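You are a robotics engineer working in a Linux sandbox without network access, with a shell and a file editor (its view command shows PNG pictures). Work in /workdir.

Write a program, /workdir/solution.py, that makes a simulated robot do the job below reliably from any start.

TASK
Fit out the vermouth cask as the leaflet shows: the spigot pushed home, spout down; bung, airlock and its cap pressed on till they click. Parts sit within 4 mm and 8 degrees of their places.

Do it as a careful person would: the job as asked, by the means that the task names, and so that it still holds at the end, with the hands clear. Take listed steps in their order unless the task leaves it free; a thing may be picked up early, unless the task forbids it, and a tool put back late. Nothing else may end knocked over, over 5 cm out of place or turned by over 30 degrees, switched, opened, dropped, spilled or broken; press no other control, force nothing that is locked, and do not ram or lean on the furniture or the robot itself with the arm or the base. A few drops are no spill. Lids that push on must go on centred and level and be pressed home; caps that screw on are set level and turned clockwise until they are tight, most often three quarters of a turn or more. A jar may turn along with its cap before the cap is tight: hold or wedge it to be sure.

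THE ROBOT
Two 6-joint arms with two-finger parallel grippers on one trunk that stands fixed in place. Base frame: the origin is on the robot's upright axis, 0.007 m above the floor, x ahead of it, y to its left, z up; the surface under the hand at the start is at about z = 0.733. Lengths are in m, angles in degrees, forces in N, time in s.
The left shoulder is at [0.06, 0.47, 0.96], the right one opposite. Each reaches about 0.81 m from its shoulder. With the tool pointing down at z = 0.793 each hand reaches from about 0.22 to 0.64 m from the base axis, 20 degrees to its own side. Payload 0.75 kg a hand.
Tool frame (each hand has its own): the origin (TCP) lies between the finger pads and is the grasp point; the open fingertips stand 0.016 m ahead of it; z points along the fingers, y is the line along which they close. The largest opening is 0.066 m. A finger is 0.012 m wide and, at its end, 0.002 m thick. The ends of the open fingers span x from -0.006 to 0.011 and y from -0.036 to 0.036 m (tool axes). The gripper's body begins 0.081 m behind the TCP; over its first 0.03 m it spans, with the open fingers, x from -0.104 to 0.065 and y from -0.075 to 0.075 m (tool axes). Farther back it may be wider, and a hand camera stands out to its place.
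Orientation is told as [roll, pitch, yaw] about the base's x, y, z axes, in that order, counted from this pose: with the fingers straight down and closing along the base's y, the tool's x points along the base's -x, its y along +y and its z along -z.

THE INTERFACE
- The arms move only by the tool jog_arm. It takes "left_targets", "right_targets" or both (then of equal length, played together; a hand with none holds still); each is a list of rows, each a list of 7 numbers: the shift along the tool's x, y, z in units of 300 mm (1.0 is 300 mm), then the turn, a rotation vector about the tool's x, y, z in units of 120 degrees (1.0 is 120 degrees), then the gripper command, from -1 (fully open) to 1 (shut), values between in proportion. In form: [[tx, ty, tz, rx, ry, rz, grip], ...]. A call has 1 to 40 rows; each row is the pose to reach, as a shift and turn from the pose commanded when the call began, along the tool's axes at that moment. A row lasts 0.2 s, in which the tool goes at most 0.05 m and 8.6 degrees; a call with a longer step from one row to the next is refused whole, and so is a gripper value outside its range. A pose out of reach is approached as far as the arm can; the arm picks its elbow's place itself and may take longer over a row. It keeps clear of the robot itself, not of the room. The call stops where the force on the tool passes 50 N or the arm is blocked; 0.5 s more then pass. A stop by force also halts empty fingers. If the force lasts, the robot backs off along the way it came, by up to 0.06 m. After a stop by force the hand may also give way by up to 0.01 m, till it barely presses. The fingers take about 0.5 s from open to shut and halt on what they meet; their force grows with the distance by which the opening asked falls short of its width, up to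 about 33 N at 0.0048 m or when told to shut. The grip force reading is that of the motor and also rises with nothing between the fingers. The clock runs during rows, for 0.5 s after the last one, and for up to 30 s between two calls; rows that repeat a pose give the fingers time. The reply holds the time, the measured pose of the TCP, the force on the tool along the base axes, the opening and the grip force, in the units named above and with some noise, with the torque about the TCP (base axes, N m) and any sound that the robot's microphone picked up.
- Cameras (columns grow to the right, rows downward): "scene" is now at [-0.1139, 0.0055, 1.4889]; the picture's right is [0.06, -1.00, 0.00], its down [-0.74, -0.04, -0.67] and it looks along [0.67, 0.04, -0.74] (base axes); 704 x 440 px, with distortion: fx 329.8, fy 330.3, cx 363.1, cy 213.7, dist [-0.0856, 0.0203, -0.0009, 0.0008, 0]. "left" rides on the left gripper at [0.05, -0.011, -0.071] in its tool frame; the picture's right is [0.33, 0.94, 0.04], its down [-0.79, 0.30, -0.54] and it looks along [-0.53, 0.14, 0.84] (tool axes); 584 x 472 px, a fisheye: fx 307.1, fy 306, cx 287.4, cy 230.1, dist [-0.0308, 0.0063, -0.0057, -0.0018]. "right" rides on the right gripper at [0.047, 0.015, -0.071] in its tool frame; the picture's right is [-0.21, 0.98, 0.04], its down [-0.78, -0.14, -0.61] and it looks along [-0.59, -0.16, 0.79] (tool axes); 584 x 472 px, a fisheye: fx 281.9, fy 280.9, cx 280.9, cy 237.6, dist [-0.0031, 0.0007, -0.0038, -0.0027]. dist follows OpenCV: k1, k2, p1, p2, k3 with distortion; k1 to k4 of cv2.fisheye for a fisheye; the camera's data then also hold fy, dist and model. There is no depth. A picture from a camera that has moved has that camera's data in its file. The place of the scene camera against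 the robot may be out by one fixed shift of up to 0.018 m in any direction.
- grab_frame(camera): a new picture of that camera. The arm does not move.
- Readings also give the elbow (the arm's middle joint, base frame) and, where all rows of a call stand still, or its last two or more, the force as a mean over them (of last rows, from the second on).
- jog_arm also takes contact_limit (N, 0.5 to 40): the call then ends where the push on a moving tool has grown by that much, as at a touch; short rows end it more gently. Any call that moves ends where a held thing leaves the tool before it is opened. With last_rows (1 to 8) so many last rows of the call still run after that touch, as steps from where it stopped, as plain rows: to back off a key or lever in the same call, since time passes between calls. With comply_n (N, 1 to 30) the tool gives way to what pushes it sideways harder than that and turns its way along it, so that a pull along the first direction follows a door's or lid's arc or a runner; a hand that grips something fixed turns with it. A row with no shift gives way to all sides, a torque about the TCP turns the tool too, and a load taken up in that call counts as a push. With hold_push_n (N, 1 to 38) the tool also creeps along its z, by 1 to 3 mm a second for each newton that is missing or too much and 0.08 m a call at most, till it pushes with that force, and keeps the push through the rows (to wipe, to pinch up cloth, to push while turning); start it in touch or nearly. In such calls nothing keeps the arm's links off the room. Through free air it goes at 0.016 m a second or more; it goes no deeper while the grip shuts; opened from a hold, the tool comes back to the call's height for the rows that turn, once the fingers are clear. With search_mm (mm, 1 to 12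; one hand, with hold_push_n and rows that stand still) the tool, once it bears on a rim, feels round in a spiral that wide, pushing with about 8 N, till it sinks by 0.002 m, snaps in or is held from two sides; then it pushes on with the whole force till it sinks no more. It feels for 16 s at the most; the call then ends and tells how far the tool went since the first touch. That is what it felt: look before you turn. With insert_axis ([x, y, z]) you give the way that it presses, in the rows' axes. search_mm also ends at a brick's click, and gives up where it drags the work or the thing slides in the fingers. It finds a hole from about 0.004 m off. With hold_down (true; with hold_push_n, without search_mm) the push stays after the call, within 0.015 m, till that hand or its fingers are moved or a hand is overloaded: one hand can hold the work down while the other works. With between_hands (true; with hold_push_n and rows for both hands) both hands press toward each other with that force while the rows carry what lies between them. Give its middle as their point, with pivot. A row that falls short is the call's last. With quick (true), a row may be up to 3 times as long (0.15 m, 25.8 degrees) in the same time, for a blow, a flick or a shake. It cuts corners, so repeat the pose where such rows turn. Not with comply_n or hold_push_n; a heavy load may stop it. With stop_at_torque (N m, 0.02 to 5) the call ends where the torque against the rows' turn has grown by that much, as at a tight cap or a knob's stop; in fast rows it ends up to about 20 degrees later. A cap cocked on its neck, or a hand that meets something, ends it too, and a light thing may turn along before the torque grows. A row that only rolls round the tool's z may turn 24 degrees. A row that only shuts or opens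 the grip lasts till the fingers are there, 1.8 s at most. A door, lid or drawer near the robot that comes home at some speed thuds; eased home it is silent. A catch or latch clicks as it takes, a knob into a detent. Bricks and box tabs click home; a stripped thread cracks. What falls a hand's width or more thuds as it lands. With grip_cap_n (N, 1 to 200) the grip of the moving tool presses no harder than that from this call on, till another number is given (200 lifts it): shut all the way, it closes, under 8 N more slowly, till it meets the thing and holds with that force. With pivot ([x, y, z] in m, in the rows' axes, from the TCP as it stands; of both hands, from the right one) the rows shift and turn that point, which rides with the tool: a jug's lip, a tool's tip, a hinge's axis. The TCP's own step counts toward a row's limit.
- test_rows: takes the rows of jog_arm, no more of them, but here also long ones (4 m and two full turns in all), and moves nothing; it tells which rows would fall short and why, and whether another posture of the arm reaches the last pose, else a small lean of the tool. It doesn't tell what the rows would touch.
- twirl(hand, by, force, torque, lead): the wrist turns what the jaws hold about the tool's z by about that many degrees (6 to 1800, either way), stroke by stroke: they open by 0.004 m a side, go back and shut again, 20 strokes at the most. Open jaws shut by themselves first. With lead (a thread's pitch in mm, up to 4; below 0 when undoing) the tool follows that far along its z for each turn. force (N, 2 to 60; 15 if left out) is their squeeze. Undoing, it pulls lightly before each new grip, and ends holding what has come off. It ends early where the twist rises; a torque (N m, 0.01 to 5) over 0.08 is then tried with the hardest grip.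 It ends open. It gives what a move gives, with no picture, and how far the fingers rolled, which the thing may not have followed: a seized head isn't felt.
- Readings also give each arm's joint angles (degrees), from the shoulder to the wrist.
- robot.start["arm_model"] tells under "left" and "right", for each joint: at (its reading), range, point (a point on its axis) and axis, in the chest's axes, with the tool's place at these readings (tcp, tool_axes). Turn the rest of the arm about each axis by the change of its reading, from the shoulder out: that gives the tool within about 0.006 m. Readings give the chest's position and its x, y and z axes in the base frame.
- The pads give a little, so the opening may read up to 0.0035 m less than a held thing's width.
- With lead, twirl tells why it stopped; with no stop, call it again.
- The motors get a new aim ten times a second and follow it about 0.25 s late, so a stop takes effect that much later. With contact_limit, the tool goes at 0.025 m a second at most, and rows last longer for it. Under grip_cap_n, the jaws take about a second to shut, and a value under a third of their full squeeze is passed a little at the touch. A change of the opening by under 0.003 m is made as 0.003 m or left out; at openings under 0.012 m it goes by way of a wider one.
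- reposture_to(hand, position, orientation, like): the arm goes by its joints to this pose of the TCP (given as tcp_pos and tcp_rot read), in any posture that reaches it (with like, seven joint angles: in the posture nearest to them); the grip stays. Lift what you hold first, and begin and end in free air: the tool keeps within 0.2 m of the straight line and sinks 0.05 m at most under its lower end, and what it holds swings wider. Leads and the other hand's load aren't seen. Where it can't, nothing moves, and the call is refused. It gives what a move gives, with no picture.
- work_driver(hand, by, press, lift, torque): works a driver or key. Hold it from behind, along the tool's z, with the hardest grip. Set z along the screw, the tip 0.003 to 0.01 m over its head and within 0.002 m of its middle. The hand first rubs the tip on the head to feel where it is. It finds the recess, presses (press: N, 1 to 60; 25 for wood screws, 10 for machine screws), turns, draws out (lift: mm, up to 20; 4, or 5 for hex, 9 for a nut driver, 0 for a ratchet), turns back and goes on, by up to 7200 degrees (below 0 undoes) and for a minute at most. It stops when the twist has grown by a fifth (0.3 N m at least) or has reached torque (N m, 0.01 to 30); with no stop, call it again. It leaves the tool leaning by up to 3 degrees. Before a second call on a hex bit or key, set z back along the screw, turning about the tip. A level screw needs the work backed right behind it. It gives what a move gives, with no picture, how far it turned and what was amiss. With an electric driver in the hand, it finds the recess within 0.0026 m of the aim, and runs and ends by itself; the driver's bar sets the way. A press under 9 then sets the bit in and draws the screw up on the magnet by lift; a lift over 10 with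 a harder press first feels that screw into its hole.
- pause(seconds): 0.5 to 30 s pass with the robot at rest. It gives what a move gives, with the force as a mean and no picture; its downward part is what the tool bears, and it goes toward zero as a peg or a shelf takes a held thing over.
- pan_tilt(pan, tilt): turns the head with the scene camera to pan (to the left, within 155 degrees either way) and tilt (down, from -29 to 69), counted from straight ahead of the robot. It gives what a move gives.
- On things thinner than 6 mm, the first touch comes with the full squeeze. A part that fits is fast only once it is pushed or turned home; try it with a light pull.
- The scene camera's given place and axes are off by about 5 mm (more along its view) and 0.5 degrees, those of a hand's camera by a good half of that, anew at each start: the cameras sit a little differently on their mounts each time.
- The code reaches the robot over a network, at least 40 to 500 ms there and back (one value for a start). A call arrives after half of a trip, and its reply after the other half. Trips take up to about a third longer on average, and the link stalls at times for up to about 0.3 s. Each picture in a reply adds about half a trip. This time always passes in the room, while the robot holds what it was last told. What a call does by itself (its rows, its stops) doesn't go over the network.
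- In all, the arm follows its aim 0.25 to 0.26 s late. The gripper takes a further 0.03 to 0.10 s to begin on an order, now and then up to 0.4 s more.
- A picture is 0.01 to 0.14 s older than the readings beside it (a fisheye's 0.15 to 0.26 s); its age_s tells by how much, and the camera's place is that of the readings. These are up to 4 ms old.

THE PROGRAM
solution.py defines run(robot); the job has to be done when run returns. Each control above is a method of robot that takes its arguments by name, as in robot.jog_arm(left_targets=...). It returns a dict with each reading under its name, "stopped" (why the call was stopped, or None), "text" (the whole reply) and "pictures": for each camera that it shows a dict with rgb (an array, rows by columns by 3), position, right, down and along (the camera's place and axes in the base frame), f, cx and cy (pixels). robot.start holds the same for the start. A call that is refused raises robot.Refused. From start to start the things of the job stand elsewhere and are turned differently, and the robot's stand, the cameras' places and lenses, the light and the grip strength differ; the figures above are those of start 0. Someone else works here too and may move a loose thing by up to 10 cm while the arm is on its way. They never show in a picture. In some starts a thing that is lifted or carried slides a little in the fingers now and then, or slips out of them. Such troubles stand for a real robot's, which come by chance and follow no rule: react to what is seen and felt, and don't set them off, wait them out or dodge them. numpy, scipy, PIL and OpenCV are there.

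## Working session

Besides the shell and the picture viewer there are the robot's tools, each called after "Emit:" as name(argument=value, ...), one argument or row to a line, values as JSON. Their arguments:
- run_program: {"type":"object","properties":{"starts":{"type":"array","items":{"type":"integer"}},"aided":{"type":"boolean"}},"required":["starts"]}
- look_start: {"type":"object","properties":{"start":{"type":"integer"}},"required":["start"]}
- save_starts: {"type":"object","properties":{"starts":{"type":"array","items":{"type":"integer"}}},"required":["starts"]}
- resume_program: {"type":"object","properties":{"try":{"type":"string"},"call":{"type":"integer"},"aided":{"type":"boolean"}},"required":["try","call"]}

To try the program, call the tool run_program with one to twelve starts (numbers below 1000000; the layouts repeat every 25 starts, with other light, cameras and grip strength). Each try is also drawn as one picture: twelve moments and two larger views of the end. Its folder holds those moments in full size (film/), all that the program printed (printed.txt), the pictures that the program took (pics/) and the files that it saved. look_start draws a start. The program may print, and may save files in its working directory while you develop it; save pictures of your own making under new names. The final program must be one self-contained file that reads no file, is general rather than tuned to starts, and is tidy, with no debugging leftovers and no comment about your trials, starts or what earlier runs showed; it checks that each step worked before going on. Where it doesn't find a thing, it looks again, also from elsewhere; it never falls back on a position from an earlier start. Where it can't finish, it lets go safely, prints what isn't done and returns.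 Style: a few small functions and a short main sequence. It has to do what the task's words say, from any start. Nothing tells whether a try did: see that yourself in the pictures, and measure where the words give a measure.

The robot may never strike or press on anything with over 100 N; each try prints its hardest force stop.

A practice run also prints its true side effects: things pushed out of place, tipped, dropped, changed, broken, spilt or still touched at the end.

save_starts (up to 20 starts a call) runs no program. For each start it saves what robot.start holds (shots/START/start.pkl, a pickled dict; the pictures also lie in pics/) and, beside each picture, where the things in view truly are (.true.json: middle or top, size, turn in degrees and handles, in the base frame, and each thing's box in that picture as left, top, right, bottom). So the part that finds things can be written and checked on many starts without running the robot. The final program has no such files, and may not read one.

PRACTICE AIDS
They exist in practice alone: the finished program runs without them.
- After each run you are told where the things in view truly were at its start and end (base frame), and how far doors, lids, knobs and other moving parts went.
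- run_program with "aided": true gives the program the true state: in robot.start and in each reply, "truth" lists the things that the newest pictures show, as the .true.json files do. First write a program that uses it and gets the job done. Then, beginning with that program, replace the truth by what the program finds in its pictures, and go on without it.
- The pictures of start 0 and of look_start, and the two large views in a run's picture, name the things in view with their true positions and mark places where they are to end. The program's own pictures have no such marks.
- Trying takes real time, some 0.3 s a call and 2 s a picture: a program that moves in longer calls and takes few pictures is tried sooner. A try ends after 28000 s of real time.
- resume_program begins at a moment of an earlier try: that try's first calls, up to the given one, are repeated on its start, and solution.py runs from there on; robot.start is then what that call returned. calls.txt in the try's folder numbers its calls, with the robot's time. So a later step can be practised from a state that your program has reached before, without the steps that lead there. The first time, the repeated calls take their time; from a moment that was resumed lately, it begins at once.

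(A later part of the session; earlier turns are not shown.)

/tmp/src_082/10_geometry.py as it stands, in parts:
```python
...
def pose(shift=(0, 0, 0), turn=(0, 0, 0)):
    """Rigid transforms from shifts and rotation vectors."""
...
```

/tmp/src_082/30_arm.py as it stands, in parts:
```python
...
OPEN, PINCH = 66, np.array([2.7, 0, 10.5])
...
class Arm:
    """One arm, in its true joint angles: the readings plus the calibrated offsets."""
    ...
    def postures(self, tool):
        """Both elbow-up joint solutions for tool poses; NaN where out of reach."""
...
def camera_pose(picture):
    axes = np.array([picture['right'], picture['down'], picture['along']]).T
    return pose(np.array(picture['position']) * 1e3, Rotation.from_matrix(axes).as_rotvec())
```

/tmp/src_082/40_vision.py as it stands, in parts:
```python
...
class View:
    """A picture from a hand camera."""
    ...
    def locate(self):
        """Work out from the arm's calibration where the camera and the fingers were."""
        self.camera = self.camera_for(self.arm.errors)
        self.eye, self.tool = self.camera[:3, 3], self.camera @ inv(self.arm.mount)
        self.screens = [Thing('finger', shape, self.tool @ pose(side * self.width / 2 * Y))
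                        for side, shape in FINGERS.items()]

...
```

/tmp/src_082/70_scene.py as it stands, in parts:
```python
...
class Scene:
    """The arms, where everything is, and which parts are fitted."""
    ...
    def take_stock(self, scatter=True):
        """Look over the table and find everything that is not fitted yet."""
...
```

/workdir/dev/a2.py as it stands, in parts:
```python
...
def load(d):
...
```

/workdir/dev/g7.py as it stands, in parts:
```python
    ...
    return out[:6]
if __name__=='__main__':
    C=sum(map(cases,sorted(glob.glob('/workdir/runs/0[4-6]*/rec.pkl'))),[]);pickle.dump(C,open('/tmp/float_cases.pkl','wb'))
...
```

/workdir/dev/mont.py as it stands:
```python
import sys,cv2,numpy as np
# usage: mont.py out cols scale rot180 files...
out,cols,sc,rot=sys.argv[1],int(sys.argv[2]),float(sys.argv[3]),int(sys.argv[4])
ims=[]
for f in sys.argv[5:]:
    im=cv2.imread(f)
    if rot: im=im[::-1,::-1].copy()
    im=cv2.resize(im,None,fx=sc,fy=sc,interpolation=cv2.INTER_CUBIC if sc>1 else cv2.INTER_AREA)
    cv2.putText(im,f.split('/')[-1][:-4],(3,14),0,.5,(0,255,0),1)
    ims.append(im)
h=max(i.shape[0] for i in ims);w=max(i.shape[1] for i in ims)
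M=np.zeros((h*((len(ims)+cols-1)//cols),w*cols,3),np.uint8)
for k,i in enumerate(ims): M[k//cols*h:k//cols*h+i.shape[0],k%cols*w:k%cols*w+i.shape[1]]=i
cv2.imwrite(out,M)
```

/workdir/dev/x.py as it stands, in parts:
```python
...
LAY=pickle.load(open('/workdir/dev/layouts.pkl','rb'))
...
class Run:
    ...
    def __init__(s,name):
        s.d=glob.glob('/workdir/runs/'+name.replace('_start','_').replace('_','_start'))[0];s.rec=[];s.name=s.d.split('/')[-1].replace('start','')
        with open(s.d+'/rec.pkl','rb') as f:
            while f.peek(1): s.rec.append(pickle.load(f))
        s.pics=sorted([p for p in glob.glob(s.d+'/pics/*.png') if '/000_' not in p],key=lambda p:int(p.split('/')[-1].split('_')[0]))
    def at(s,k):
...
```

Emit:
run_program(
  starts=[1208,1308,1333,1311,1314,1323,1300,1303,1305,1309,1317,1319],
)

```text
start 1208: the program ran to its end; ended at 973 s after 429 calls; force stops 0; side effects: none; picture: runs/083_start1208/film.png
truly, at the start (base frame, m): vermouth cask middle [0.405, 0.203, 0.84], turned -91.0 degrees; wooden spigot middle [0.507, 0.492, 0.749], turned -38.0 degrees; spigot handle middle [0.289, -0.095, 0.756], turned -59.0 degrees; copper drip cup middle [0.325, 0.411, 0.749], turned -138.0 degrees; airlock float middle [0.371, 0.069, 0.762], turned -144.0 degrees; bored bung middle [0.431, -0.207, 0.749], turned 3.0 degrees; airlock body middle [0.593, 0.025, 0.755], turned 49.0 degrees; airlock cap middle [0.366, -0.214, 0.749], turned -87.0 degrees; fittings block middle [0.497, -0.112, 0.747], turned -45.0 degrees; tap rest middle [0.418, 0.379, 0.757], turned -136.0 degrees
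truly, at the end (base frame, m): vermouth cask middle [0.405, 0.203, 0.84], turned -91.0 degrees; wooden spigot middle [0.331, 0.204, 0.811], turned -91.0 degrees; spigot handle middle [0.292, 0.205, 0.835], turned -91.0 degrees; copper drip cup middle [0.293, 0.205, 0.762], turned 99.0 degrees; airlock float middle [0.455, 0.201, 1.001], turned 149.0 degrees; bored bung middle [0.454, 0.202, 0.948], turned -2.0 degrees; airlock body middle [0.454, 0.202, 0.98], turned 128.0 degrees; airlock cap middle [0.454, 0.202, 1.022], turned 136.0 degrees; tap rest middle [0.418, 0.379, 0.757], turned -136.0 degrees
Looking again, because the cap is not where it should be
All parts are fitted.

start 1308: the program ran to its end; ended at 1081 s after 419 calls; force stops 0; side effects: none; picture: runs/083_start1308/film.png
truly, at the start (base frame, m): vermouth cask middle [0.405, 0.203, 0.84], turned -91.0 degrees; wooden spigot middle [0.506, 0.493, 0.749], turned -41.0 degrees; spigot handle middle [0.289, -0.095, 0.756], turned -59.0 degrees; copper drip cup middle [0.325, 0.411, 0.749], turned -138.0 degrees; airlock float middle [0.371, 0.069, 0.762], turned -144.0 degrees; bored bung middle [0.431, -0.207, 0.749], turned 3.0 degrees; airlock body middle [0.593, 0.025, 0.755], turned 49.0 degrees; airlock cap middle [0.366, -0.214, 0.749], turned -87.0 degrees; fittings block middle [0.497, -0.112, 0.747], turned -45.0 degrees; tap rest middle [0.418, 0.379, 0.757], turned -136.0 degrees; leaflet middle [0.687, 0.3, 0.866], turned -85.0 degrees
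truly, at the end (base frame, m): vermouth cask middle [0.405, 0.203, 0.84], turned -91.0 degrees; wooden spigot middle [0.331, 0.204, 0.811], turned -91.0 degrees; spigot handle middle [0.292, 0.205, 0.835], turned -91.0 degrees; copper drip cup middle [0.293, 0.207, 0.762], turned 178.0 degrees; airlock float middle [0.455, 0.201, 1.001], turned 143.0 degrees; bored bung middle [0.454, 0.202, 0.948], turned -2.0 degrees; airlock body middle [0.454, 0.202, 0.98], turned 163.0 degrees; airlock cap middle [0.454, 0.202, 1.022], turned -174.0 degrees; tap rest middle [0.418, 0.379, 0.757], turned -136.0 degrees
Looking again, because the cup is not where it should be
All parts are fitted.

start 1333: the program ran to its end; ended at 846 s after 356 calls; force stops 0; side effects: none; picture: runs/083_start1333/film.png
truly, at the start (base frame, m): vermouth cask middle [0.405, 0.203, 0.84], turned -91.0 degrees; wooden spigot middle [0.507, 0.489, 0.749], turned -35.0 degrees; spigot handle middle [0.289, -0.095, 0.756], turned -59.0 degrees; copper drip cup middle [0.325, 0.411, 0.749], turned -138.0 degrees; airlock float middle [0.371, 0.069, 0.762], turned -144.0 degrees; bored bung middle [0.431, -0.207, 0.749], turned 3.0 degrees; airlock body middle [0.593, 0.025, 0.755], turned 49.0 degrees; airlock cap middle [0.366, -0.214, 0.749], turned -87.0 degrees; tap rest middle [0.418, 0.379, 0.757], turned -136.0 degrees; fittings block middle [0.497, -0.112, 0.747], turned -45.0 degrees; leaflet middle [0.687, 0.3, 0.866], turned -85.0 degrees
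truly, at the end (base frame, m): vermouth cask middle [0.406, 0.203, 0.84], turned -91.0 degrees; wooden spigot middle [0.331, 0.204, 0.811], turned -91.0 degrees; spigot handle middle [0.293, 0.205, 0.835], turned -90.0 degrees; copper drip cup middle [0.293, 0.205, 0.762], turned 106.0 degrees; airlock float middle [0.457, 0.202, 1.001], turned 148.0 degrees; bored bung middle [0.455, 0.202, 0.948], turned -1.0 degrees; airlock body middle [0.455, 0.202, 0.98], turned 164.0 degrees; airlock cap middle [0.455, 0.202, 1.022], turned -164.0 degrees; tap rest middle [0.418, 0.379, 0.757], turned -136.0 degrees
All parts are fitted.

start 1311: the program crashed; ended at 297 s after 120 calls; force stops 0; side effects: none; picture: runs/083_start1311/film.png
truly, at the start (base frame, m): vermouth cask middle [0.394, 0.13, 0.833], turned -70.0 degrees; wooden spigot middle [0.416, 0.256, 0.758], turned -74.0 degrees; spigot handle middle [0.474, -0.044, 0.757], turned 176.0 degrees; copper drip cup middle [0.237, 0.408, 0.75], turned 155.0 degrees; airlock float middle [0.363, -0.057, 0.762], turned 43.0 degrees; bored bung middle [0.61, -0.171, 0.75], turned 125.0 degrees; airlock cap middle [0.406, -0.211, 0.75], turned -89.0 degrees; tap rest middle [0.311, 0.349, 0.757], turned -99.0 degrees; fittings block middle [0.586, -0.045, 0.748], turned -71.0 degrees; leaflet middle [0.524, 0.431, 0.873], turned -58.0 degrees
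truly, at the end (base frame, m): vermouth cask middle [0.394, 0.13, 0.833], turned -70.0 degrees; wooden spigot middle [0.416, 0.256, 0.758], turned -74.0 degrees; spigot handle middle [0.474, -0.044, 0.757], turned 176.0 degrees; copper drip cup middle [0.237, 0.408, 0.75], turned 155.0 degrees; airlock float middle [0.363, -0.057, 0.762], turned 43.0 degrees; bored bung middle [0.61, -0.171, 0.75], turned 125.0 degrees; airlock cap middle [0.406, -0.211, 0.75], turned -89.0 degrees; tap rest middle [0.311, 0.349, 0.757], turned -99.0 degrees; leaflet middle [0.524, 0.431, 0.873], turned -58.0 degrees
Looking again, because the airlock was not found
Traceback (most recent call last):
  File "solution.py", line 1564, in run
    scene.take_stock(scatter=attempt > 0)
    ~~~~~~~~~~~~~~~~^^^^^^^^^^^^^^^^^^^^^
  File "solution.py", line 1235, in take_stock
    self.update(self.things['cask'], find_cask(views, self.things['cask'].pose).pose)
    ~~~~~~~~~~~^^^^^^^^^^^^^^^^^^^^^^^^^^^^^^^^^^^^^^^^^^^^^^^^^^^^^^^^^^^^^^^^^^^^^^
  File "solution.py", line 1280, in update
    for thing in self.riders(host):
                 ~~~~~~~~~~~^^^^^^
  File "solution.py", line 1274, in riders
    if thing and self.in_seat(thing) and self.things[PARTS[thing.name].host] in found:
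                 ~~~~~~~~~~~~^^^^^^^
  File "solution.py", line 1177, in in_seat
    return thing.snapped or part and (np.abs(self.misfit(thing)) < [6, part.depth * thing.scale - 2, 25 * DEG, np.inf]).all()
                                             ~~~~~~~~~~~^^^^^^^
  File "solution.py", line 1172, in misfit
    off = twist(inv(nearest_alike(self.seat(thing), thing)) @ thing.pose)
                                  ~~~~~~~~~^^^^^^^
  File "solution.py", line 1168, in seat
    return self.things[part.host].pose @ pose(part.seat[:3, 3] * (thing.scale - 1)) @ part.seat
           ~~~~~~~~~~~^^^^^^^^^^^
KeyError: 'airlock'

start 1314: the program ran to its end; ended at 827 s after 379 calls; force stops 0; side effects: none; picture: runs/083_start1314/film.png
truly, at the start (base frame, m): vermouth cask middle [0.347, 0.046, 0.837], turned 180.0 degrees; wooden spigot middle [0.385, 0.349, 0.756], turned 165.0 degrees; spigot handle middle [0.32, -0.237, 0.763], turned 3.0 degrees; copper drip cup middle [0.273, 0.309, 0.756], turned 9.0 degrees; airlock float middle [0.613, -0.064, 0.768], turned -93.0 degrees; bored bung middle [0.203, -0.276, 0.756], turned -91.0 degrees; airlock body middle [0.498, -0.016, 0.762], turned -50.0 degrees; airlock cap middle [0.295, -0.307, 0.756], turned -60.0 degrees; fittings block middle [0.419, -0.267, 0.782], turned -151.0 degrees; tap rest middle [0.486, 0.225, 0.763], turned -90.0 degrees; leaflet middle [0.684, 0.194, 0.873], turned -99.0 degrees
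truly, at the end (base frame, m): vermouth cask middle [0.347, 0.046, 0.837], turned 180.0 degrees; wooden spigot middle [0.348, 0.112, 0.811], turned 180.0 degrees; spigot handle middle [0.348, 0.146, 0.832], turned 179.0 degrees; copper drip cup middle [0.348, 0.146, 0.768], turned 169.0 degrees; airlock float middle [0.349, 0.002, 0.98], turned -81.0 degrees; bored bung middle [0.347, 0.002, 0.933], turned 104.0 degrees; airlock body middle [0.347, 0.002, 0.961], turned -45.0 degrees; airlock cap middle [0.347, 0.002, 0.999], turned 38.0 degrees; fittings block middle [0.419, -0.267, 0.782], turned -151.0 degrees; tap rest middle [0.486, 0.225, 0.763], turned -90.0 degrees
Looking again, because the airlock is not where it should be
All parts are fitted.

start 1323: the program ran to its end; ended at 684 s after 334 calls; force stops 0; side effects: none; picture: runs/083_start1323/film.png
truly, at the start (base frame, m): vermouth cask middle [0.462, 0.053, 0.838], turned -91.0 degrees; wooden spigot middle [0.564, 0.176, 0.756], turned 179.0 degrees; spigot handle middle [0.448, -0.117, 0.763], turned 94.0 degrees; copper drip cup middle [0.503, -0.073, 0.757], turned -63.0 degrees; airlock float middle [0.374, -0.32, 0.768], turned 31.0 degrees; bored bung middle [0.389, -0.173, 0.756], turned -1.0 degrees; airlock body middle [0.637, -0.082, 0.762], turned 133.0 degrees; airlock cap middle [0.33, 0.171, 0.756], turned 48.0 degrees; fittings block middle [0.526, -0.218, 0.754], turned -84.0 degrees
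truly, at the end (base frame, m): vermouth cask middle [0.462, 0.053, 0.838], turned -91.0 degrees; wooden spigot middle [0.396, 0.053, 0.811], turned -91.0 degrees; spigot handle middle [0.361, 0.053, 0.833], turned 90.0 degrees; copper drip cup middle [0.361, 0.053, 0.768], turned -96.0 degrees; airlock float middle [0.506, 0.05, 0.981], turned -11.0 degrees; bored bung middle [0.506, 0.052, 0.933], turned 122.0 degrees; airlock body middle [0.506, 0.052, 0.962], turned -122.0 degrees; airlock cap middle [0.506, 0.052, 0.999], turned 96.0 degrees; tap rest middle [0.523, 0.294, 0.763], turned -81.0 degrees
All parts are fitted.

start 1300: the program ran to its end; ended at 826 s after 350 calls; force stops 0; side effects: none; picture: runs/083_start1300/film.png
truly, at the start (base frame, m): vermouth cask middle [0.46, -0.038, 0.827], turned -94.0 degrees; wooden spigot middle [0.641, 0.279, 0.746], turned -44.0 degrees; spigot handle middle [0.407, 0.121, 0.752], turned -90.0 degrees; copper drip cup middle [0.357, 0.243, 0.746], turned 59.0 degrees; airlock float middle [0.561, -0.212, 0.758], turned -90.0 degrees; bored bung middle [0.272, -0.377, 0.746], turned -157.0 degrees; airlock body middle [0.308, -0.155, 0.752], turned 87.0 degrees; airlock cap middle [0.28, -0.238, 0.746], turned 161.0 degrees; fittings block middle [0.46, -0.346, 0.744], turned -83.0 degrees; tap rest middle [0.579, 0.169, 0.753], turned -97.0 degrees
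truly, at the end (base frame, m): vermouth cask middle [0.461, -0.04, 0.827], turned -94.0 degrees; wooden spigot middle [0.395, -0.035, 0.801], turned -94.0 degrees; spigot handle middle [0.36, -0.032, 0.822], turned -93.0 degrees; copper drip cup middle [0.361, -0.031, 0.757], turned 172.0 degrees; airlock float middle [0.505, -0.043, 0.969], turned -117.0 degrees; bored bung middle [0.504, -0.043, 0.922], turned 100.0 degrees; airlock body middle [0.504, -0.043, 0.951], turned -143.0 degrees; airlock cap middle [0.504, -0.043, 0.988], turned 75.0 degrees; fittings block middle [0.46, -0.346, 0.744], turned -83.0 degrees
All parts are fitted.

start 1303: the program ran to its end; ended at 701 s after 357 calls; force stops 0; side effects: none; picture: runs/083_start1303/film.png
truly, at the start (base frame, m): vermouth cask middle [0.459, 0.182, 0.828], turned -109.0 degrees; wooden spigot middle [0.439, 0.368, 0.746], turned 67.0 degrees; spigot handle middle [0.256, -0.026, 0.753], turned 122.0 degrees; copper drip cup middle [0.605, 0.345, 0.746], turned -3.0 degrees; airlock float middle [0.366, 0.027, 0.758], turned 120.0 degrees; bored bung middle [0.447, -0.264, 0.746], turned 168.0 degrees; airlock body middle [0.48, 0.03, 0.752], turned 131.0 degrees; airlock cap middle [0.347, -0.155, 0.746], turned 153.0 degrees; fittings block middle [0.496, -0.154, 0.744], turned -65.0 degrees; tap rest middle [0.525, 0.323, 0.753], turned -100.0 degrees
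truly, at the end (base frame, m): vermouth cask middle [0.46, 0.18, 0.828], turned -109.0 degrees; wooden spigot middle [0.397, 0.202, 0.801], turned -109.0 degrees; spigot handle middle [0.364, 0.214, 0.823], turned 70.0 degrees; copper drip cup middle [0.365, 0.214, 0.758], turned -6.0 degrees; airlock float middle [0.502, 0.166, 0.971], turned 121.0 degrees; bored bung middle [0.502, 0.166, 0.924], turned 22.0 degrees; airlock body middle [0.502, 0.166, 0.952], turned -161.0 degrees; airlock cap middle [0.502, 0.166, 0.99], turned -135.0 degrees; tap rest middle [0.525, 0.323, 0.753], turned -100.0 degrees
All parts are fitted.

start 1305: the program ran to its end; ended at 729 s after 334 calls; force stops 0; side effects: none; picture: runs/083_start1305/film.png
truly, at the start (base frame, m): vermouth cask middle [0.341, 0.093, 0.843], turned -81.0 degrees; wooden spigot middle [0.383, 0.251, 0.762], turned 24.0 degrees; spigot handle middle [0.293, -0.033, 0.769], turned 140.0 degrees; copper drip cup middle [0.217, 0.365, 0.762], turned -167.0 degrees; airlock float middle [0.572, -0.088, 0.774], turned 180.0 degrees; bored bung middle [0.445, -0.213, 0.762], turned -86.0 degrees; airlock body middle [0.227, -0.156, 0.768], turned 104.0 degrees; airlock cap middle [0.374, -0.153, 0.762], turned 26.0 degrees; fittings block middle [0.45, -0.092, 0.76], turned -79.0 degrees; tap rest middle [0.331, 0.349, 0.769], turned -79.0 degrees; leaflet middle [0.553, 0.363, 0.878], turned -81.0 degrees
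truly, at the end (base frame, m): vermouth cask middle [0.341, 0.093, 0.843], turned -81.0 degrees; wooden spigot middle [0.276, 0.083, 0.817], turned -81.0 degrees; spigot handle middle [0.242, 0.077, 0.838], turned 100.0 degrees; copper drip cup middle [0.243, 0.079, 0.774], turned 39.0 degrees; airlock float middle [0.385, 0.099, 0.984], turned 166.0 degrees; bored bung middle [0.384, 0.1, 0.937], turned -156.0 degrees; airlock body middle [0.384, 0.1, 0.966], turned -133.0 degrees; airlock cap middle [0.384, 0.1, 1.003], turned -5.0 degrees; tap rest middle [0.331, 0.349, 0.769], turned -79.0 degrees; leaflet middle [0.553, 0.363, 0.878], turned -81.0 degrees
All parts are fitted.

start 1309: the program ran to its end; ended at 2951 s after 1279 calls; force stops 0; side effects: none; picture: runs/083_start1309/film.png
truly, at the start (base frame, m): vermouth cask middle [0.44, 0.154, 0.836], turned -105.0 degrees; wooden spigot middle [0.544, 0.287, 0.753], turned -129.0 degrees; spigot handle middle [0.249, -0.203, 0.757], turned -159.0 degrees; copper drip cup middle [0.333, 0.412, 0.75], turned -108.0 degrees; airlock float middle [0.337, -0.005, 0.763], turned 57.0 degrees; bored bung middle [0.395, 0.008, 0.75], turned -102.0 degrees; airlock body middle [0.236, -0.066, 0.756], turned 121.0 degrees; airlock cap middle [0.547, 0.011, 0.75], turned -51.0 degrees; fittings block middle [0.494, -0.175, 0.748], turned -121.0 degrees; tap rest middle [0.495, 0.318, 0.758], turned -107.0 degrees
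truly, at the end (base frame, m): vermouth cask middle [0.441, 0.154, 0.836], turned -105.0 degrees; wooden spigot middle [0.373, 0.171, 0.824], turned 75.0 degrees; spigot handle middle [0.312, 0.029, 0.747], turned 94.0 degrees; copper drip cup middle [0.338, 0.18, 0.762], turned 100.0 degrees; airlock float middle [0.337, -0.005, 0.763], turned 57.0 degrees; bored bung middle [0.395, 0.008, 0.75], turned -102.0 degrees; airlock body middle [0.236, -0.066, 0.756], turned 121.0 degrees; airlock cap middle [0.547, 0.011, 0.75], turned -51.0 degrees; tap rest middle [0.494, 0.316, 0.758], turned -108.0 degrees
Looking again, because the way is out of reach
Looking again, because the right arm fell short
Looking again, because the handle does not go in
Looking again, because the way is out of reach
Looking again, because the handle does not go in
Looking again, because the left arm fell short
Looking again, because the way is out of reach
Looking again, because the handle does not go in
Looking again, because the way is out of reach
Looking again, because no hand can take the handle to its seat
Looking again, because no hand can take the handle to its seat
Looking again, because no hand can take the handle to its seat
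Not fitted: handle, bung, airlock, float, cap

start 1317: the program ran to its end; ended at 710 s after 327 calls; force stops 0; side effects: none; picture: runs/083_start1317/film.png
truly, at the start (base frame, m): vermouth cask middle [0.411, 0.058, 0.851], turned -79.0 degrees; wooden spigot middle [0.569, 0.242, 0.759], turned -49.0 degrees; spigot handle middle [0.435, -0.205, 0.767], turned 51.0 degrees; copper drip cup middle [0.303, 0.215, 0.76], turned 32.0 degrees; airlock float middle [0.395, -0.293, 0.773], turned -138.0 degrees; bored bung middle [0.349, -0.213, 0.76], turned 68.0 degrees; airlock body middle [0.315, -0.083, 0.766], turned 45.0 degrees; airlock cap middle [0.493, -0.067, 0.76], turned 30.0 degrees; tap rest middle [0.411, 0.27, 0.768], turned -108.0 degrees
truly, at the end (base frame, m): vermouth cask middle [0.412, 0.058, 0.851], turned -79.0 degrees; wooden spigot middle [0.339, 0.044, 0.821], turned -79.0 degrees; spigot handle middle [0.301, 0.036, 0.846], turned 101.0 degrees; copper drip cup middle [0.301, 0.037, 0.773], turned -129.0 degrees; airlock float middle [0.461, 0.068, 1.012], turned -165.0 degrees; bored bung middle [0.46, 0.067, 0.958], turned -13.0 degrees; airlock body middle [0.46, 0.067, 0.991], turned 110.0 degrees; airlock cap middle [0.46, 0.067, 1.033], turned 9.0 degrees; tap rest middle [0.411, 0.27, 0.768], turned -108.0 degrees
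All parts are fitted.

start 1319: the program ran to its end; ended at 1040 s after 461 calls; force stops 0; side effects: none; picture: runs/083_start1319/film.png
truly, at the start (base frame, m): vermouth cask middle [0.35, 0.024, 0.833], turned -82.0 degrees; wooden spigot middle [0.45, 0.144, 0.748], turned -155.0 degrees; spigot handle middle [0.284, -0.142, 0.755], turned 63.0 degrees; copper drip cup middle [0.25, 0.198, 0.749], turned -85.0 degrees; airlock float middle [0.348, -0.085, 0.761], turned -145.0 degrees; bored bung middle [0.33, -0.191, 0.748], turned -179.0 degrees; airlock body middle [0.315, -0.255, 0.754], turned -157.0 degrees; airlock cap middle [0.464, -0.306, 0.748], turned -95.0 degrees; tap rest middle [0.375, 0.274, 0.756], turned -133.0 degrees; fittings block middle [0.476, -0.166, 0.746], turned -101.0 degrees; leaflet middle [0.602, 0.309, 0.877], turned -80.0 degrees
truly, at the end (base frame, m): vermouth cask middle [0.352, 0.023, 0.833], turned -82.0 degrees; wooden spigot middle [0.284, 0.014, 0.806], turned -82.0 degrees; spigot handle middle [0.248, 0.009, 0.828], turned -81.0 degrees; copper drip cup middle [0.249, 0.008, 0.761], turned 84.0 degrees; airlock float middle [0.398, 0.029, 0.981], turned 154.0 degrees; bored bung middle [0.397, 0.029, 0.932], turned -87.0 degrees; airlock body middle [0.397, 0.029, 0.962], turned -108.0 degrees; airlock cap middle [0.397, 0.029, 1.001], turned -147.0 degrees; tap rest middle [0.375, 0.274, 0.756], turned -133.0 degrees; leaflet middle [0.602, 0.309, 0.877], turned -80.0 degrees
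Looking again, because the cask is not where it was
Looking again, because the cask is not where it was
All parts are fitted.
```

```bash
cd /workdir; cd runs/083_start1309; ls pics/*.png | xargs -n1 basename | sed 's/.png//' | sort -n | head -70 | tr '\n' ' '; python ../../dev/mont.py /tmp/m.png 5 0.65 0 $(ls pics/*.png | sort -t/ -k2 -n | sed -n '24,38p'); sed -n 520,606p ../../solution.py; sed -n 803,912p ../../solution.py
```

```text
000_left 000_right 000_scene 008_left 012_left 016_left 020_left 025_left 031_left 035_left 040_left 047_right 051_right 055_right 058_right 064_right 069_right 073_right 078_right 086_left 095_left 097_left 102_left 109_left 115_left 124_left 126_left 130_left 137_left 142_left 147_left 157_left 161_left 171_right 181_right 186_right 193_right 202_left 205_left 208_left 209_left 215_left 219_left 222_left 227_left 233_right 238_right 242_right 245_right 246_right 252_right 255_right 259_right 266_left 273_right 284_right 286_right 293_right 295_right 308_right 317_right 325_left 328_left 331_left 334_left 338_left 343_left 346_left 350_left 356_right             seen[seen] = ~thing.hides(self.eye, points[seen], margin)
        return seen


def sample(image, pixels):
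    """Values of an image at a two-dimensional array of pixels."""
    return cv2.remap(image, pixels.astype(np.float32), None, cv2.INTER_LINEAR, borderMode=cv2.BORDER_REPLICATE)


SCAN = np.arange(-16, 17)
WIDE, ROUGH, FINE = [(4, 8), (3, 6), (2, 6)], [(1.2, 8), (.9, 5)], [(.5, 3), (0, 2)]


def scan_edges(thing, view, screens, axes, grain=0):
    """Contrast across the thing's expected edges, and how these move with its pose and scale."""
    points, along = thing.outline(view.eye)
    seen = view.sees(points, [other for other in screens if other.name not in (thing.name, 'table')])
    if seen.sum() < 8:
        return np.zeros((0, len(SCAN))), np.zeros((0, 7))
    points, along = points[seen], along[seen]
    pixels = view.project(points)
    slope = (view.project(points[:, None] + .1 * np.eye(3)) - pixels[:, None]) * 10
    stride = max(1, grain * view.picture['f'] / norm(points - view.eye, axis=1).mean())
    tangent = stride * unit(np.einsum('ni,nij->nj', along, slope))
    normal = tangent[:, ::-1] * [1, -1]
    line = pixels[:, None] + SCAN[:, None] * normal[:, None]
    image = cv2.GaussianBlur(view.picture['rgb'], (0, 0), .5 * stride - .4).astype(np.float32)
    strip = np.array([sample(image, line + aside * tangent[:, None]) for aside in (-1.5, 0, 1.5)])
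    across = norm(np.gradient(strip.mean(0), axis=1), axis=2)
    aslant = norm(strip[2] - strip[0], axis=2) / 3
    contrast = across ** 3 / (across ** 2 + (2 * aslant) ** 2 + 1e-3) / (3 + .03 * strip.mean((0, 2, 3))[:, None])
    push, lever = np.einsum('nij,nj->ni', slope, normal) / stride ** 2, points - axes[:3, 3]
    return contrast, np.c_[push @ axes[:3, :3], np.cross(lever, push) @ axes[:3, :3], ((points - thing.pose[:3, 3]) * push).sum(1)]


def pick_edges(contrast, expected, window):
    """Place (in pixels) and weight of the likeliest edge on each scan line."""
    before, here, after = contrast[:, :-2], contrast[:, 1:-1], contrast[:, 2:]
    places = SCAN[1:-1] + np.clip((after - before) / (4 * here - 2 * (before + after) + 1e-6), -.5, .5)
    likely = here ** 2 / (1 + here ** 2) * (here >= np.maximum(before, after))
    likely = likely / (1 + ((places.T - expected).T / window) ** 2) ** 2
    best = np.arange(len(here)), (likely * here ** .25).argmax(1)
    return places[best], likely[best]


def fit(thing, views, screens, freedom, axes=None, passes=ROUGH + FINE):
    """Move a thing onto the edges in the views; returns the share of its outline that is met.

    freedom is how far it may be off: shifts and turns (degrees) in the given axes, then scale."""
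    axes = pose(thing.pose[:3, 3]) if axes is None else axes
    doubt = np.resize([*freedom, 0], 7) * [1, 1, 1, DEG, DEG, DEG, 1] + 1e-7
    total = np.zeros(7)
    for grain, window in passes:
        contrast, slope = map(np.concatenate, zip(*[scan_edges(thing, view, screens, axes, grain) for view in views]))
        step = np.zeros(7)
        for _ in range(4):
            places, weights = pick_edges(contrast, slope @ step, window)
            weighted = slope.T * weights / (3 * window ** 2)
            step = np.linalg.solve(weighted @ slope + np.diag(doubt ** -2), weighted @ places - total / doubt ** 2)
        total += step
        thing.pose = axes @ nudge(step[:6]) @ inv(axes) @ thing.pose
        thing.scale *= 1 + step[6]
    return weights.sum() / (len(weights) + 12)


def search(thing, views, screens, freedom, axes=None, tries=10):
    """Fit a thing from its expected pose and from others around that; returns the best share met, and its pose."""
    axes = pose(thing.middle) if axes is None else axes
    doubt, options = np.multiply(freedom, [1, 1, 1, DEG, DEG, DEG]) + 1e-7, []
    for index in range(tries):
        option = replace(thing, pose=axes @ nudge(DICE.normal(0, doubt) * (index > 1)) @ inv(axes) @ thing.pose)
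        met = fit(option, views, screens, freedom, axes, ROUGH + FINE if index else FINE * 2)
        option.pose = nearest_alike(option.pose, thing)
        surprise = norm(twist(inv(axes) @ option.pose @ inv(thing.pose) @ axes) / (doubt + 1e-3))
        options.append((met - .015 * surprise, met, option.pose))
    return max(options, key=lambda option: option[0])[1:]


def unless_clearly(usual, unusual):
    """The result of the usual search, unless that of the other is clearly better."""
    return usual if usual[0] > .85 * unusual[0] else unusual


# ------------------------------------------------------------------------- calibration

ARM_DOUBT = np.repeat([3, .3 * DEG, .5 * DEG, 3 * DEG, 3, .4 * DEG], 3)



def stances(thing, slack=.01):
    """Poses that lay a thing over the origin, on each of the faces on which it can rest."""
    alike, found = thing.shape.alike, []
    corners = (thing.shape.corners - thing.shape.inside.mean(0) * [len(alike) == 1, 0, 1]) * thing.scale
    normals, offsets = np.hsplit(ConvexHull(corners).equations, [3])
    stable = (normals @ (-normals * offsets).T + offsets).max(0) < slack
    for down in normals[stable][np.argsort(-offsets[stable, 0])]:
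        if all((apply(alike, -down) @ other[2, :3]).max() < .94 for other in found):
            turn = pose(turn=Rotation.align_vectors([-Z, X], [down, (3, 2, 1)], [1, 1e-6])[0].as_rotvec())
            laid = apply(turn, thing.shape.corners * thing.scale)
            found.append(pose(-laid.min(0) - np.ptp(laid, axis=0) * [.5, .5, 0]) @ turn)
    return found


def best_views(thing, views, screens, count=5):
    """The views that show most of a thing, largest and least washed out."""
    points = thing.place(thing.shape.inside[:20])

    def merit(view):
        darkness = 255 - sample(view.picture['rgb'], view.project(points[None])).min(2).mean()
        return view.sees(points, screens).mean() * min(darkness, 30) / norm(view.eye - thing.middle)

    return sorted(views, key=merit)[-count:]


def best_fit(options, views, screens, freedom, least):
    """Of some rough guesses at a large thing, the one that can be fitted best."""
    scores = [fit(option, views, screens, freedom, passes=WIDE + ROUGH + FINE) for option in options]
    if max(scores) < least:
        raise Setback(f'the {options[0].name} was not found')
    return options[np.argmax(scores)]


def find_leaflet(spots, views, cask):
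    """The leaflet is the leaning plane that holds most of the landmarks."""
    level = cask.pose[2, 3]
    spots = spots[(np.abs(spots - [650, 100, level + 150]) < [400, 700, 140]).all(1) & (cask.distance(spots) > 10)]
    turns = pose(level * Z) @ spin(Z, np.arange(-180, 0) * DEG)
    across, back, up = np.moveaxis(apply(inv(turns), spots), -1, 0)
    feet = back - up * np.tan(30 * DEG)
    counts = np.array([np.histogram(row, np.arange(0, 1200, 8))[0] for row in feet])
    turn, foot = np.unravel_index(counts.argmax(), counts.shape)
    middle = np.percentile(across[turn, feet[turn] // 8 == foot], [10, 90]).mean()
    options = [Thing('leaflet', LEAFLET, turns[turn] @ pose((middle + aside, 8 * foot + 6, 0))) for aside in range(-90, 91, 30)]
    return best_fit(options, views, [cask], (50, 50, 0, 0, 0, 2, .1), least=.25)


def find_cask(views, *hints):
    """The cask is found by its outline, at the hints or where a brown patch on the table may be its board."""
    board, chart = Thing('board', Shape(BOARD), np.eye(4), 1.07), Chart(views, 740, [PLATFORM])
    brown = chart.cells['dark'] + chart.cells['red'] > chart.cells['table'] + chart.cells['shade'] + .05
    grey = np.cumsum(chart.cells['table'][..., 1:2] > .3, axis=1)
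    guesses = [*hints, *chart.guesses(board, brown & (0 < grey) & (grey < grey[:, -1:]), pose(-board.middle * X), 5)]
    options = [Thing('cask', CASK, guess @ pose(ahead * X)) for guess, ahead in product(guesses, range(-60, 61, 30))]
    return best_fit(options, views, [PLATFORM], (20, 20, 10, 0, 0, 10, .06), least=.45)


def free_share(thing, screens):
    """The share of a thing that lies in none of the others."""
    inside = thing.place(thing.shape.inside)
    return np.all([other.distance(inside, 1) > -2 for other in screens if other.name != thing.name], axis=0).mean()


def search_lying(thing, views, screens, level, freedom):
    """Search for a thing on the table, where it mostly lies flat but may lean on something."""
    leaning = search(thing, views, screens, freedom)
    flat = replace(thing, pose=leaning[1])
    ups = np.concatenate([apply(flat.shape.alike, stance[2, :3]) for stance in stances(flat)]) @ flat.pose[:3, :3].T
    flat.pose = pose(flat.middle, np.cross(ups[ups[:, 2].argmax()], Z)) @ pose(-flat.middle) @ flat.pose
    flat.pose[2, 3] += level - flat.place(flat.shape.corners)[:, 2].min()
    met, place = search(flat, views, screens, (3, 3, 1, 0, 0, 3), tries=6)
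    return unless_clearly((met * free_share(flat, screens) ** 3, place), leaning)


def best_stance(thing, views, screens, level):
    """The pose in which a thing was found, unless it fits there better when it lies in some other way."""
    spots = pose(thing.middle * [1, 1, 0] + level * Z) @ spin(Z, AROUND[::2])
    options = [copy(thing)] + [replace(thing, pose=spot @ stance) for spot, stance in product(spots, stances(thing))]
    scores = [fit(option, views, screens, (4, 4, 1, 1, 1, 15), pose(option.middle)) for option in options]
    return options[np.argmax(scores)].pose if max(scores) > max(.45, scores[0] + .05) else thing.pose


def search_held(thing, view, screens):
    """Search for a thing in the hand, where it mostly stays put but may slide, swivel or roll."""
    x, _, z = thing.pose[:3, 2] @ view.tool[:3, :3]
    axes, roll = view.tool @ pose(PINCH, np.arctan2(x, z) * Y), 8 if thing.shape.turns == 1 else 1
    return unless_clearly(search(thing, [view], screens, (1, 1.5, 1.2, 1.2, 1.5, roll ** .5), axes, 8),
                          search(thing, [view], screens, (4, 1.5, 4, 1.5, 8, roll), axes, 30))


def find(thing, colour, chart, views, screens):
    """Search for a thing wherever colour and outline speak most for it."""
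    tilt = 6 * (thing.name in PARTS)
    guesses = [guess for stance, hue in product(stances(thing, 1), (colour, 'any'))
               for guess in chart.guesses(thing, chart.cells[hue], stance, 5)]

    def support(option):
        return free_share(option, screens) * chart.at(colour, option.place(thing.shape.inside)).mean() ** .5

    def likelihood(option):
        met = fit(option, best_views(option, views, screens), screens, (5, 5, 2.5, tilt, tilt, 15), pose(option.middle))
        return met * support(option)

    best = max((replace(thing, pose=guess) for guess in [*guesses, thing.pose]), key=likelihood)
    met, best.pose = search_lying(best, best_views(best, views, screens), screens, chart.corner[2], (3, 3, 2, tilt, tilt, 6))
    return met * min(1, 2.2 * support(best)), best.pose
```

View /tmp/m.png

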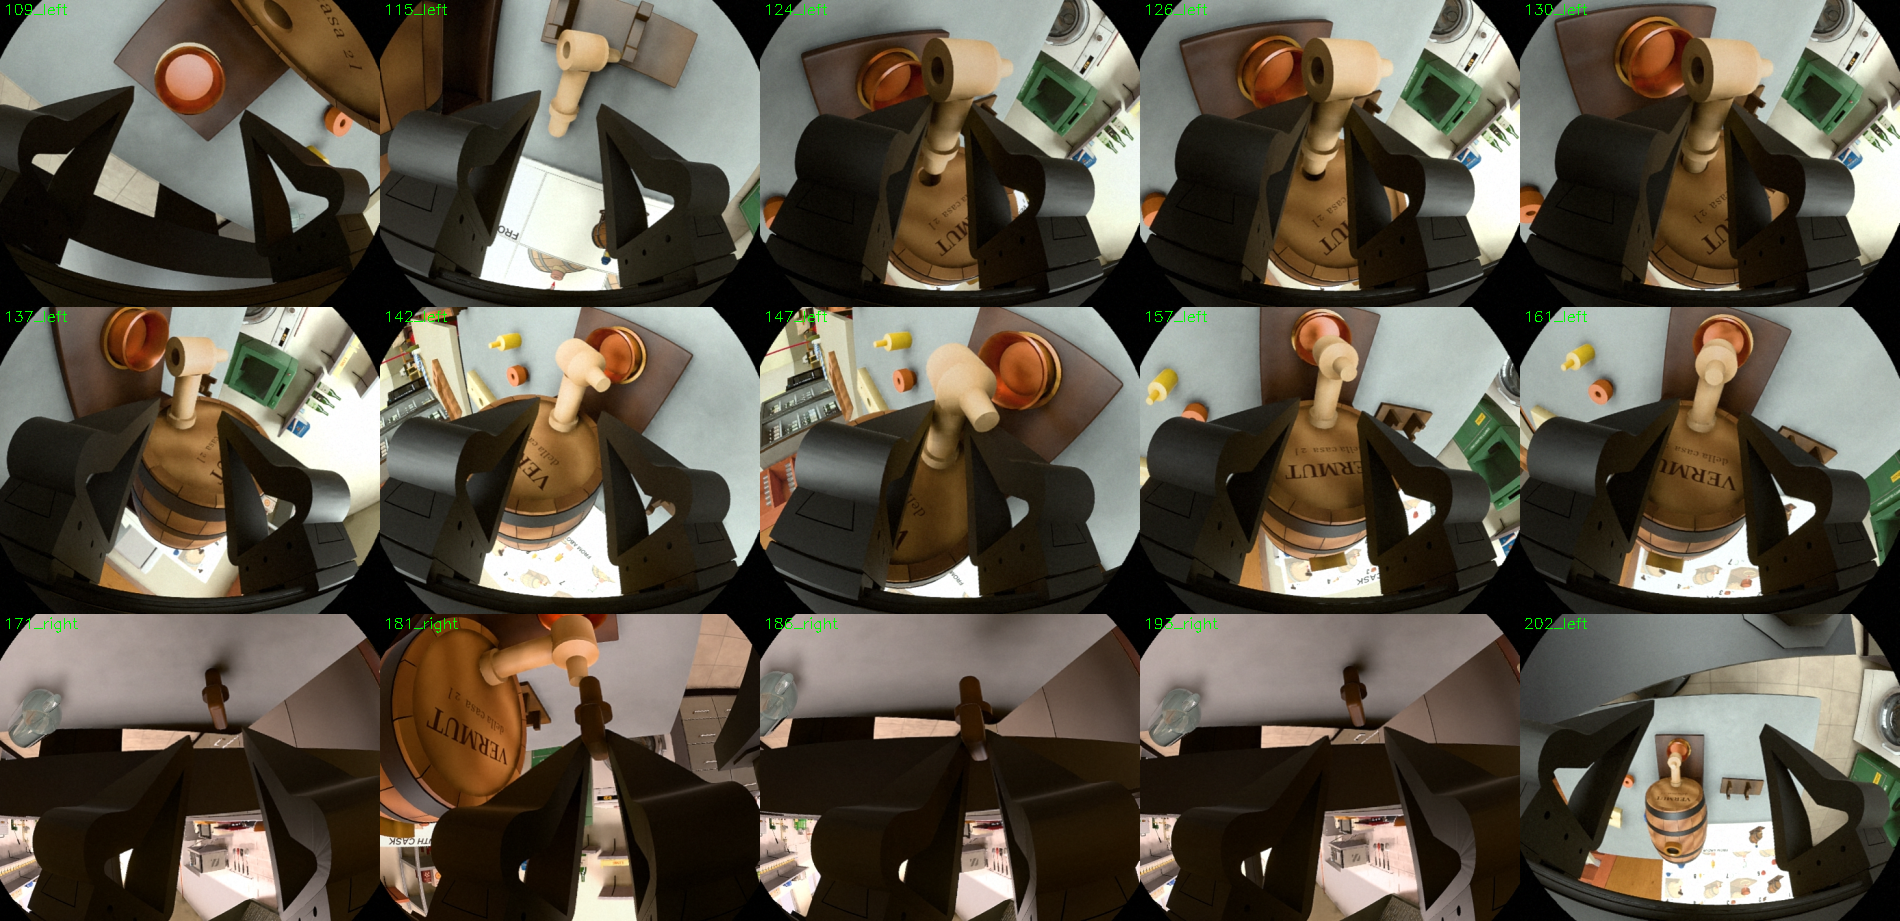

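Emit:
save_starts(
  starts=[1309,1311],
)

```text
shots/1309: start.pkl, pics/000_scene.true.json, pics/000_right.true.json, pics/000_left.true.json
shots/1311: start.pkl, pics/000_scene.true.json, pics/000_right.true.json, pics/000_left.true.json
```

```bash
cd /workdir/dev; cat > rb2.py <<'E'
from x import *
import json
def rebuild(name,upto):
    d=glob.glob('/workdir/runs/'+name.replace('_','_start'))[0];st=pickle.load(open('/workdir/shots/%s/start.pkl'%name[4:],'rb'))
    class R: start=st
    keep=Arm.reset_aim;Arm.reset_aim=lambda a:0;S=Scene(R);Arm.reset_aim=keep;V=[]
    for a in S.arms:a.robot=None
    for f in sorted([p for p in glob.glob(d+'/pics/*.png') if '/000_' not in p],key=lambda p:int(p.split('/')[-1].split('_')[0]))[:upto]:
        a=S.arms['right' in f];p=dict(json.load(open(f[:-4]+'.json')),rgb=cv2.imread(f)[...,::-1].copy());no=int(f.split('/')[-1].split('_')[0])
        a.width=OPEN if len(V)<16 or '1311' in name or no>200 else 33 if no!=181 else 7
        a.reading=a.postures(camera_pose(p)@inv(a.stated_mount))[0];V.append(View(a,p));V[-1].no=no
    return S,V
if __name__=='__main__':
    n=sys.argv[1];S,V=rebuild('083_'+n,54);S.survey=lambda s:V[:16]
    try:S.take_stock(False)
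    except Setback as e:print(e)
    del S.survey
    for v in V:v.locate()
    for m,t in S.things.items():print(n,m,t.middle,t.pose[:3,2],t.pose[:3,0])
    pickle.dump((S,V),open('/tmp/s%s.pkl'%n,'wb'))
E
time (python rb2.py 1309 > /tmp/o1 2>&1 & python rb2.py 1311 > /tmp/o2 2>&1; wait); cat /tmp/o1 /tmp/o2; python -c "
from x import *
print(LAY[11]['truth']['airlock body'])"; cd ../runs/083_start1311;  python ../../dev/mont.py /tmp/m.png 8 0.42 0 $(ls pics/*.png | grep -v 000_ | sort -t/ -k2 -n)
```

```text
1309 cask [442.4 152.4 837.2] [0. 0. 1.] [ 1.  -0.3 -0. ]
1309 leaflet [709.5 232.  868. ] [-0.  0.  1.] [-0.2 -1.   0. ]
1309 table [500.    0.  713.7] [0. 0. 1.] [1. 0. 0.]
1309 block [ 495.7 -176.7  749.2] [ 0. -0.  1.] [-0.5 -0.9 -0. ]
1309 rest [496.7 316.4 758.5] [ 0. -0.  1.] [-0.3 -1.  -0. ]
1309 cup [334.8 409.9 750.6] [-0. -0.  1.] [-0.  1.  0.]
1309 spigot [544.4 272.8 763.1] [-0.9  0.3  0.3] [ 0.2  0.9 -0.5]
1309 handle [ 251.1 -204.6  758.4] [-0.  0.  1.] [ 0.4 -0.9  0. ]
1309 bung [396.8   6.5 751.2] [ 0. -0.  1.] [-0.1  1.   0. ]
1309 float [339.6  -6.8 763.4] [-0.  0.  1.] [-0.4 -0.9 -0. ]
1309 cap [549.   10.  749.6] [-0. -0.  1.] [-0.9 -0.4 -0. ]
1309 airlock [239.7 -66.1 757.3] [-0.5  0.9  0. ] [-0.1 -0.1 -1. ]
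the airlock was not found
1311 cask [392.2 126.6 832.8] [0. 0. 1.] [ 0.9  0.3 -0. ]
1311 leaflet [505.8 416.3 871.5] [ 0. -0.  1.] [ 0.5 -0.9 -0. ]
1311 table [500.    0.  711.7] [0. 0. 1.] [1. 0. 0.]
1311 block [583.2 -49.7 747. ] [-0.  0.  1.] [-0.3  0.9 -0. ]
1311 rest [310.6 345.9 756.2] [ 0. -0.  1.] [-0.2 -1.  -0. ]
1311 cup [236.2 405.  748.5] [-0. -0.  1.] [-0.  1.  0.]
1311 spigot [414.6 252.8 757.1] [1.  0.3 0. ] [ 0.  0. -1.]
1311 handle [471.1 -48.4 756. ] [-0.  0.  1.] [-0.1 -1.   0. ]
1311 bung [ 605.8 -175.7  748.8] [-0.  0.  1.] [-1.   0.3 -0. ]
1311 float [360.2 -59.9 761.6] [-0.  0.  1.] [-0.8 -0.6 -0. ]
1311 cap [ 402.  -215.2  748.6] [-0.  0.  1.] [-0.8  0.6 -0. ]
{'name': 'airlock body', 'centre': [0.617, 0.166, 0.756], 'size': [0.037, 0.037, 0.065], 'yaw': 126.0, 'tilt': 90, 'foot_top_z': [0.737, 0.774]}
real	2m18.383s
user	4m27.766s
sys	0m2.781s
```

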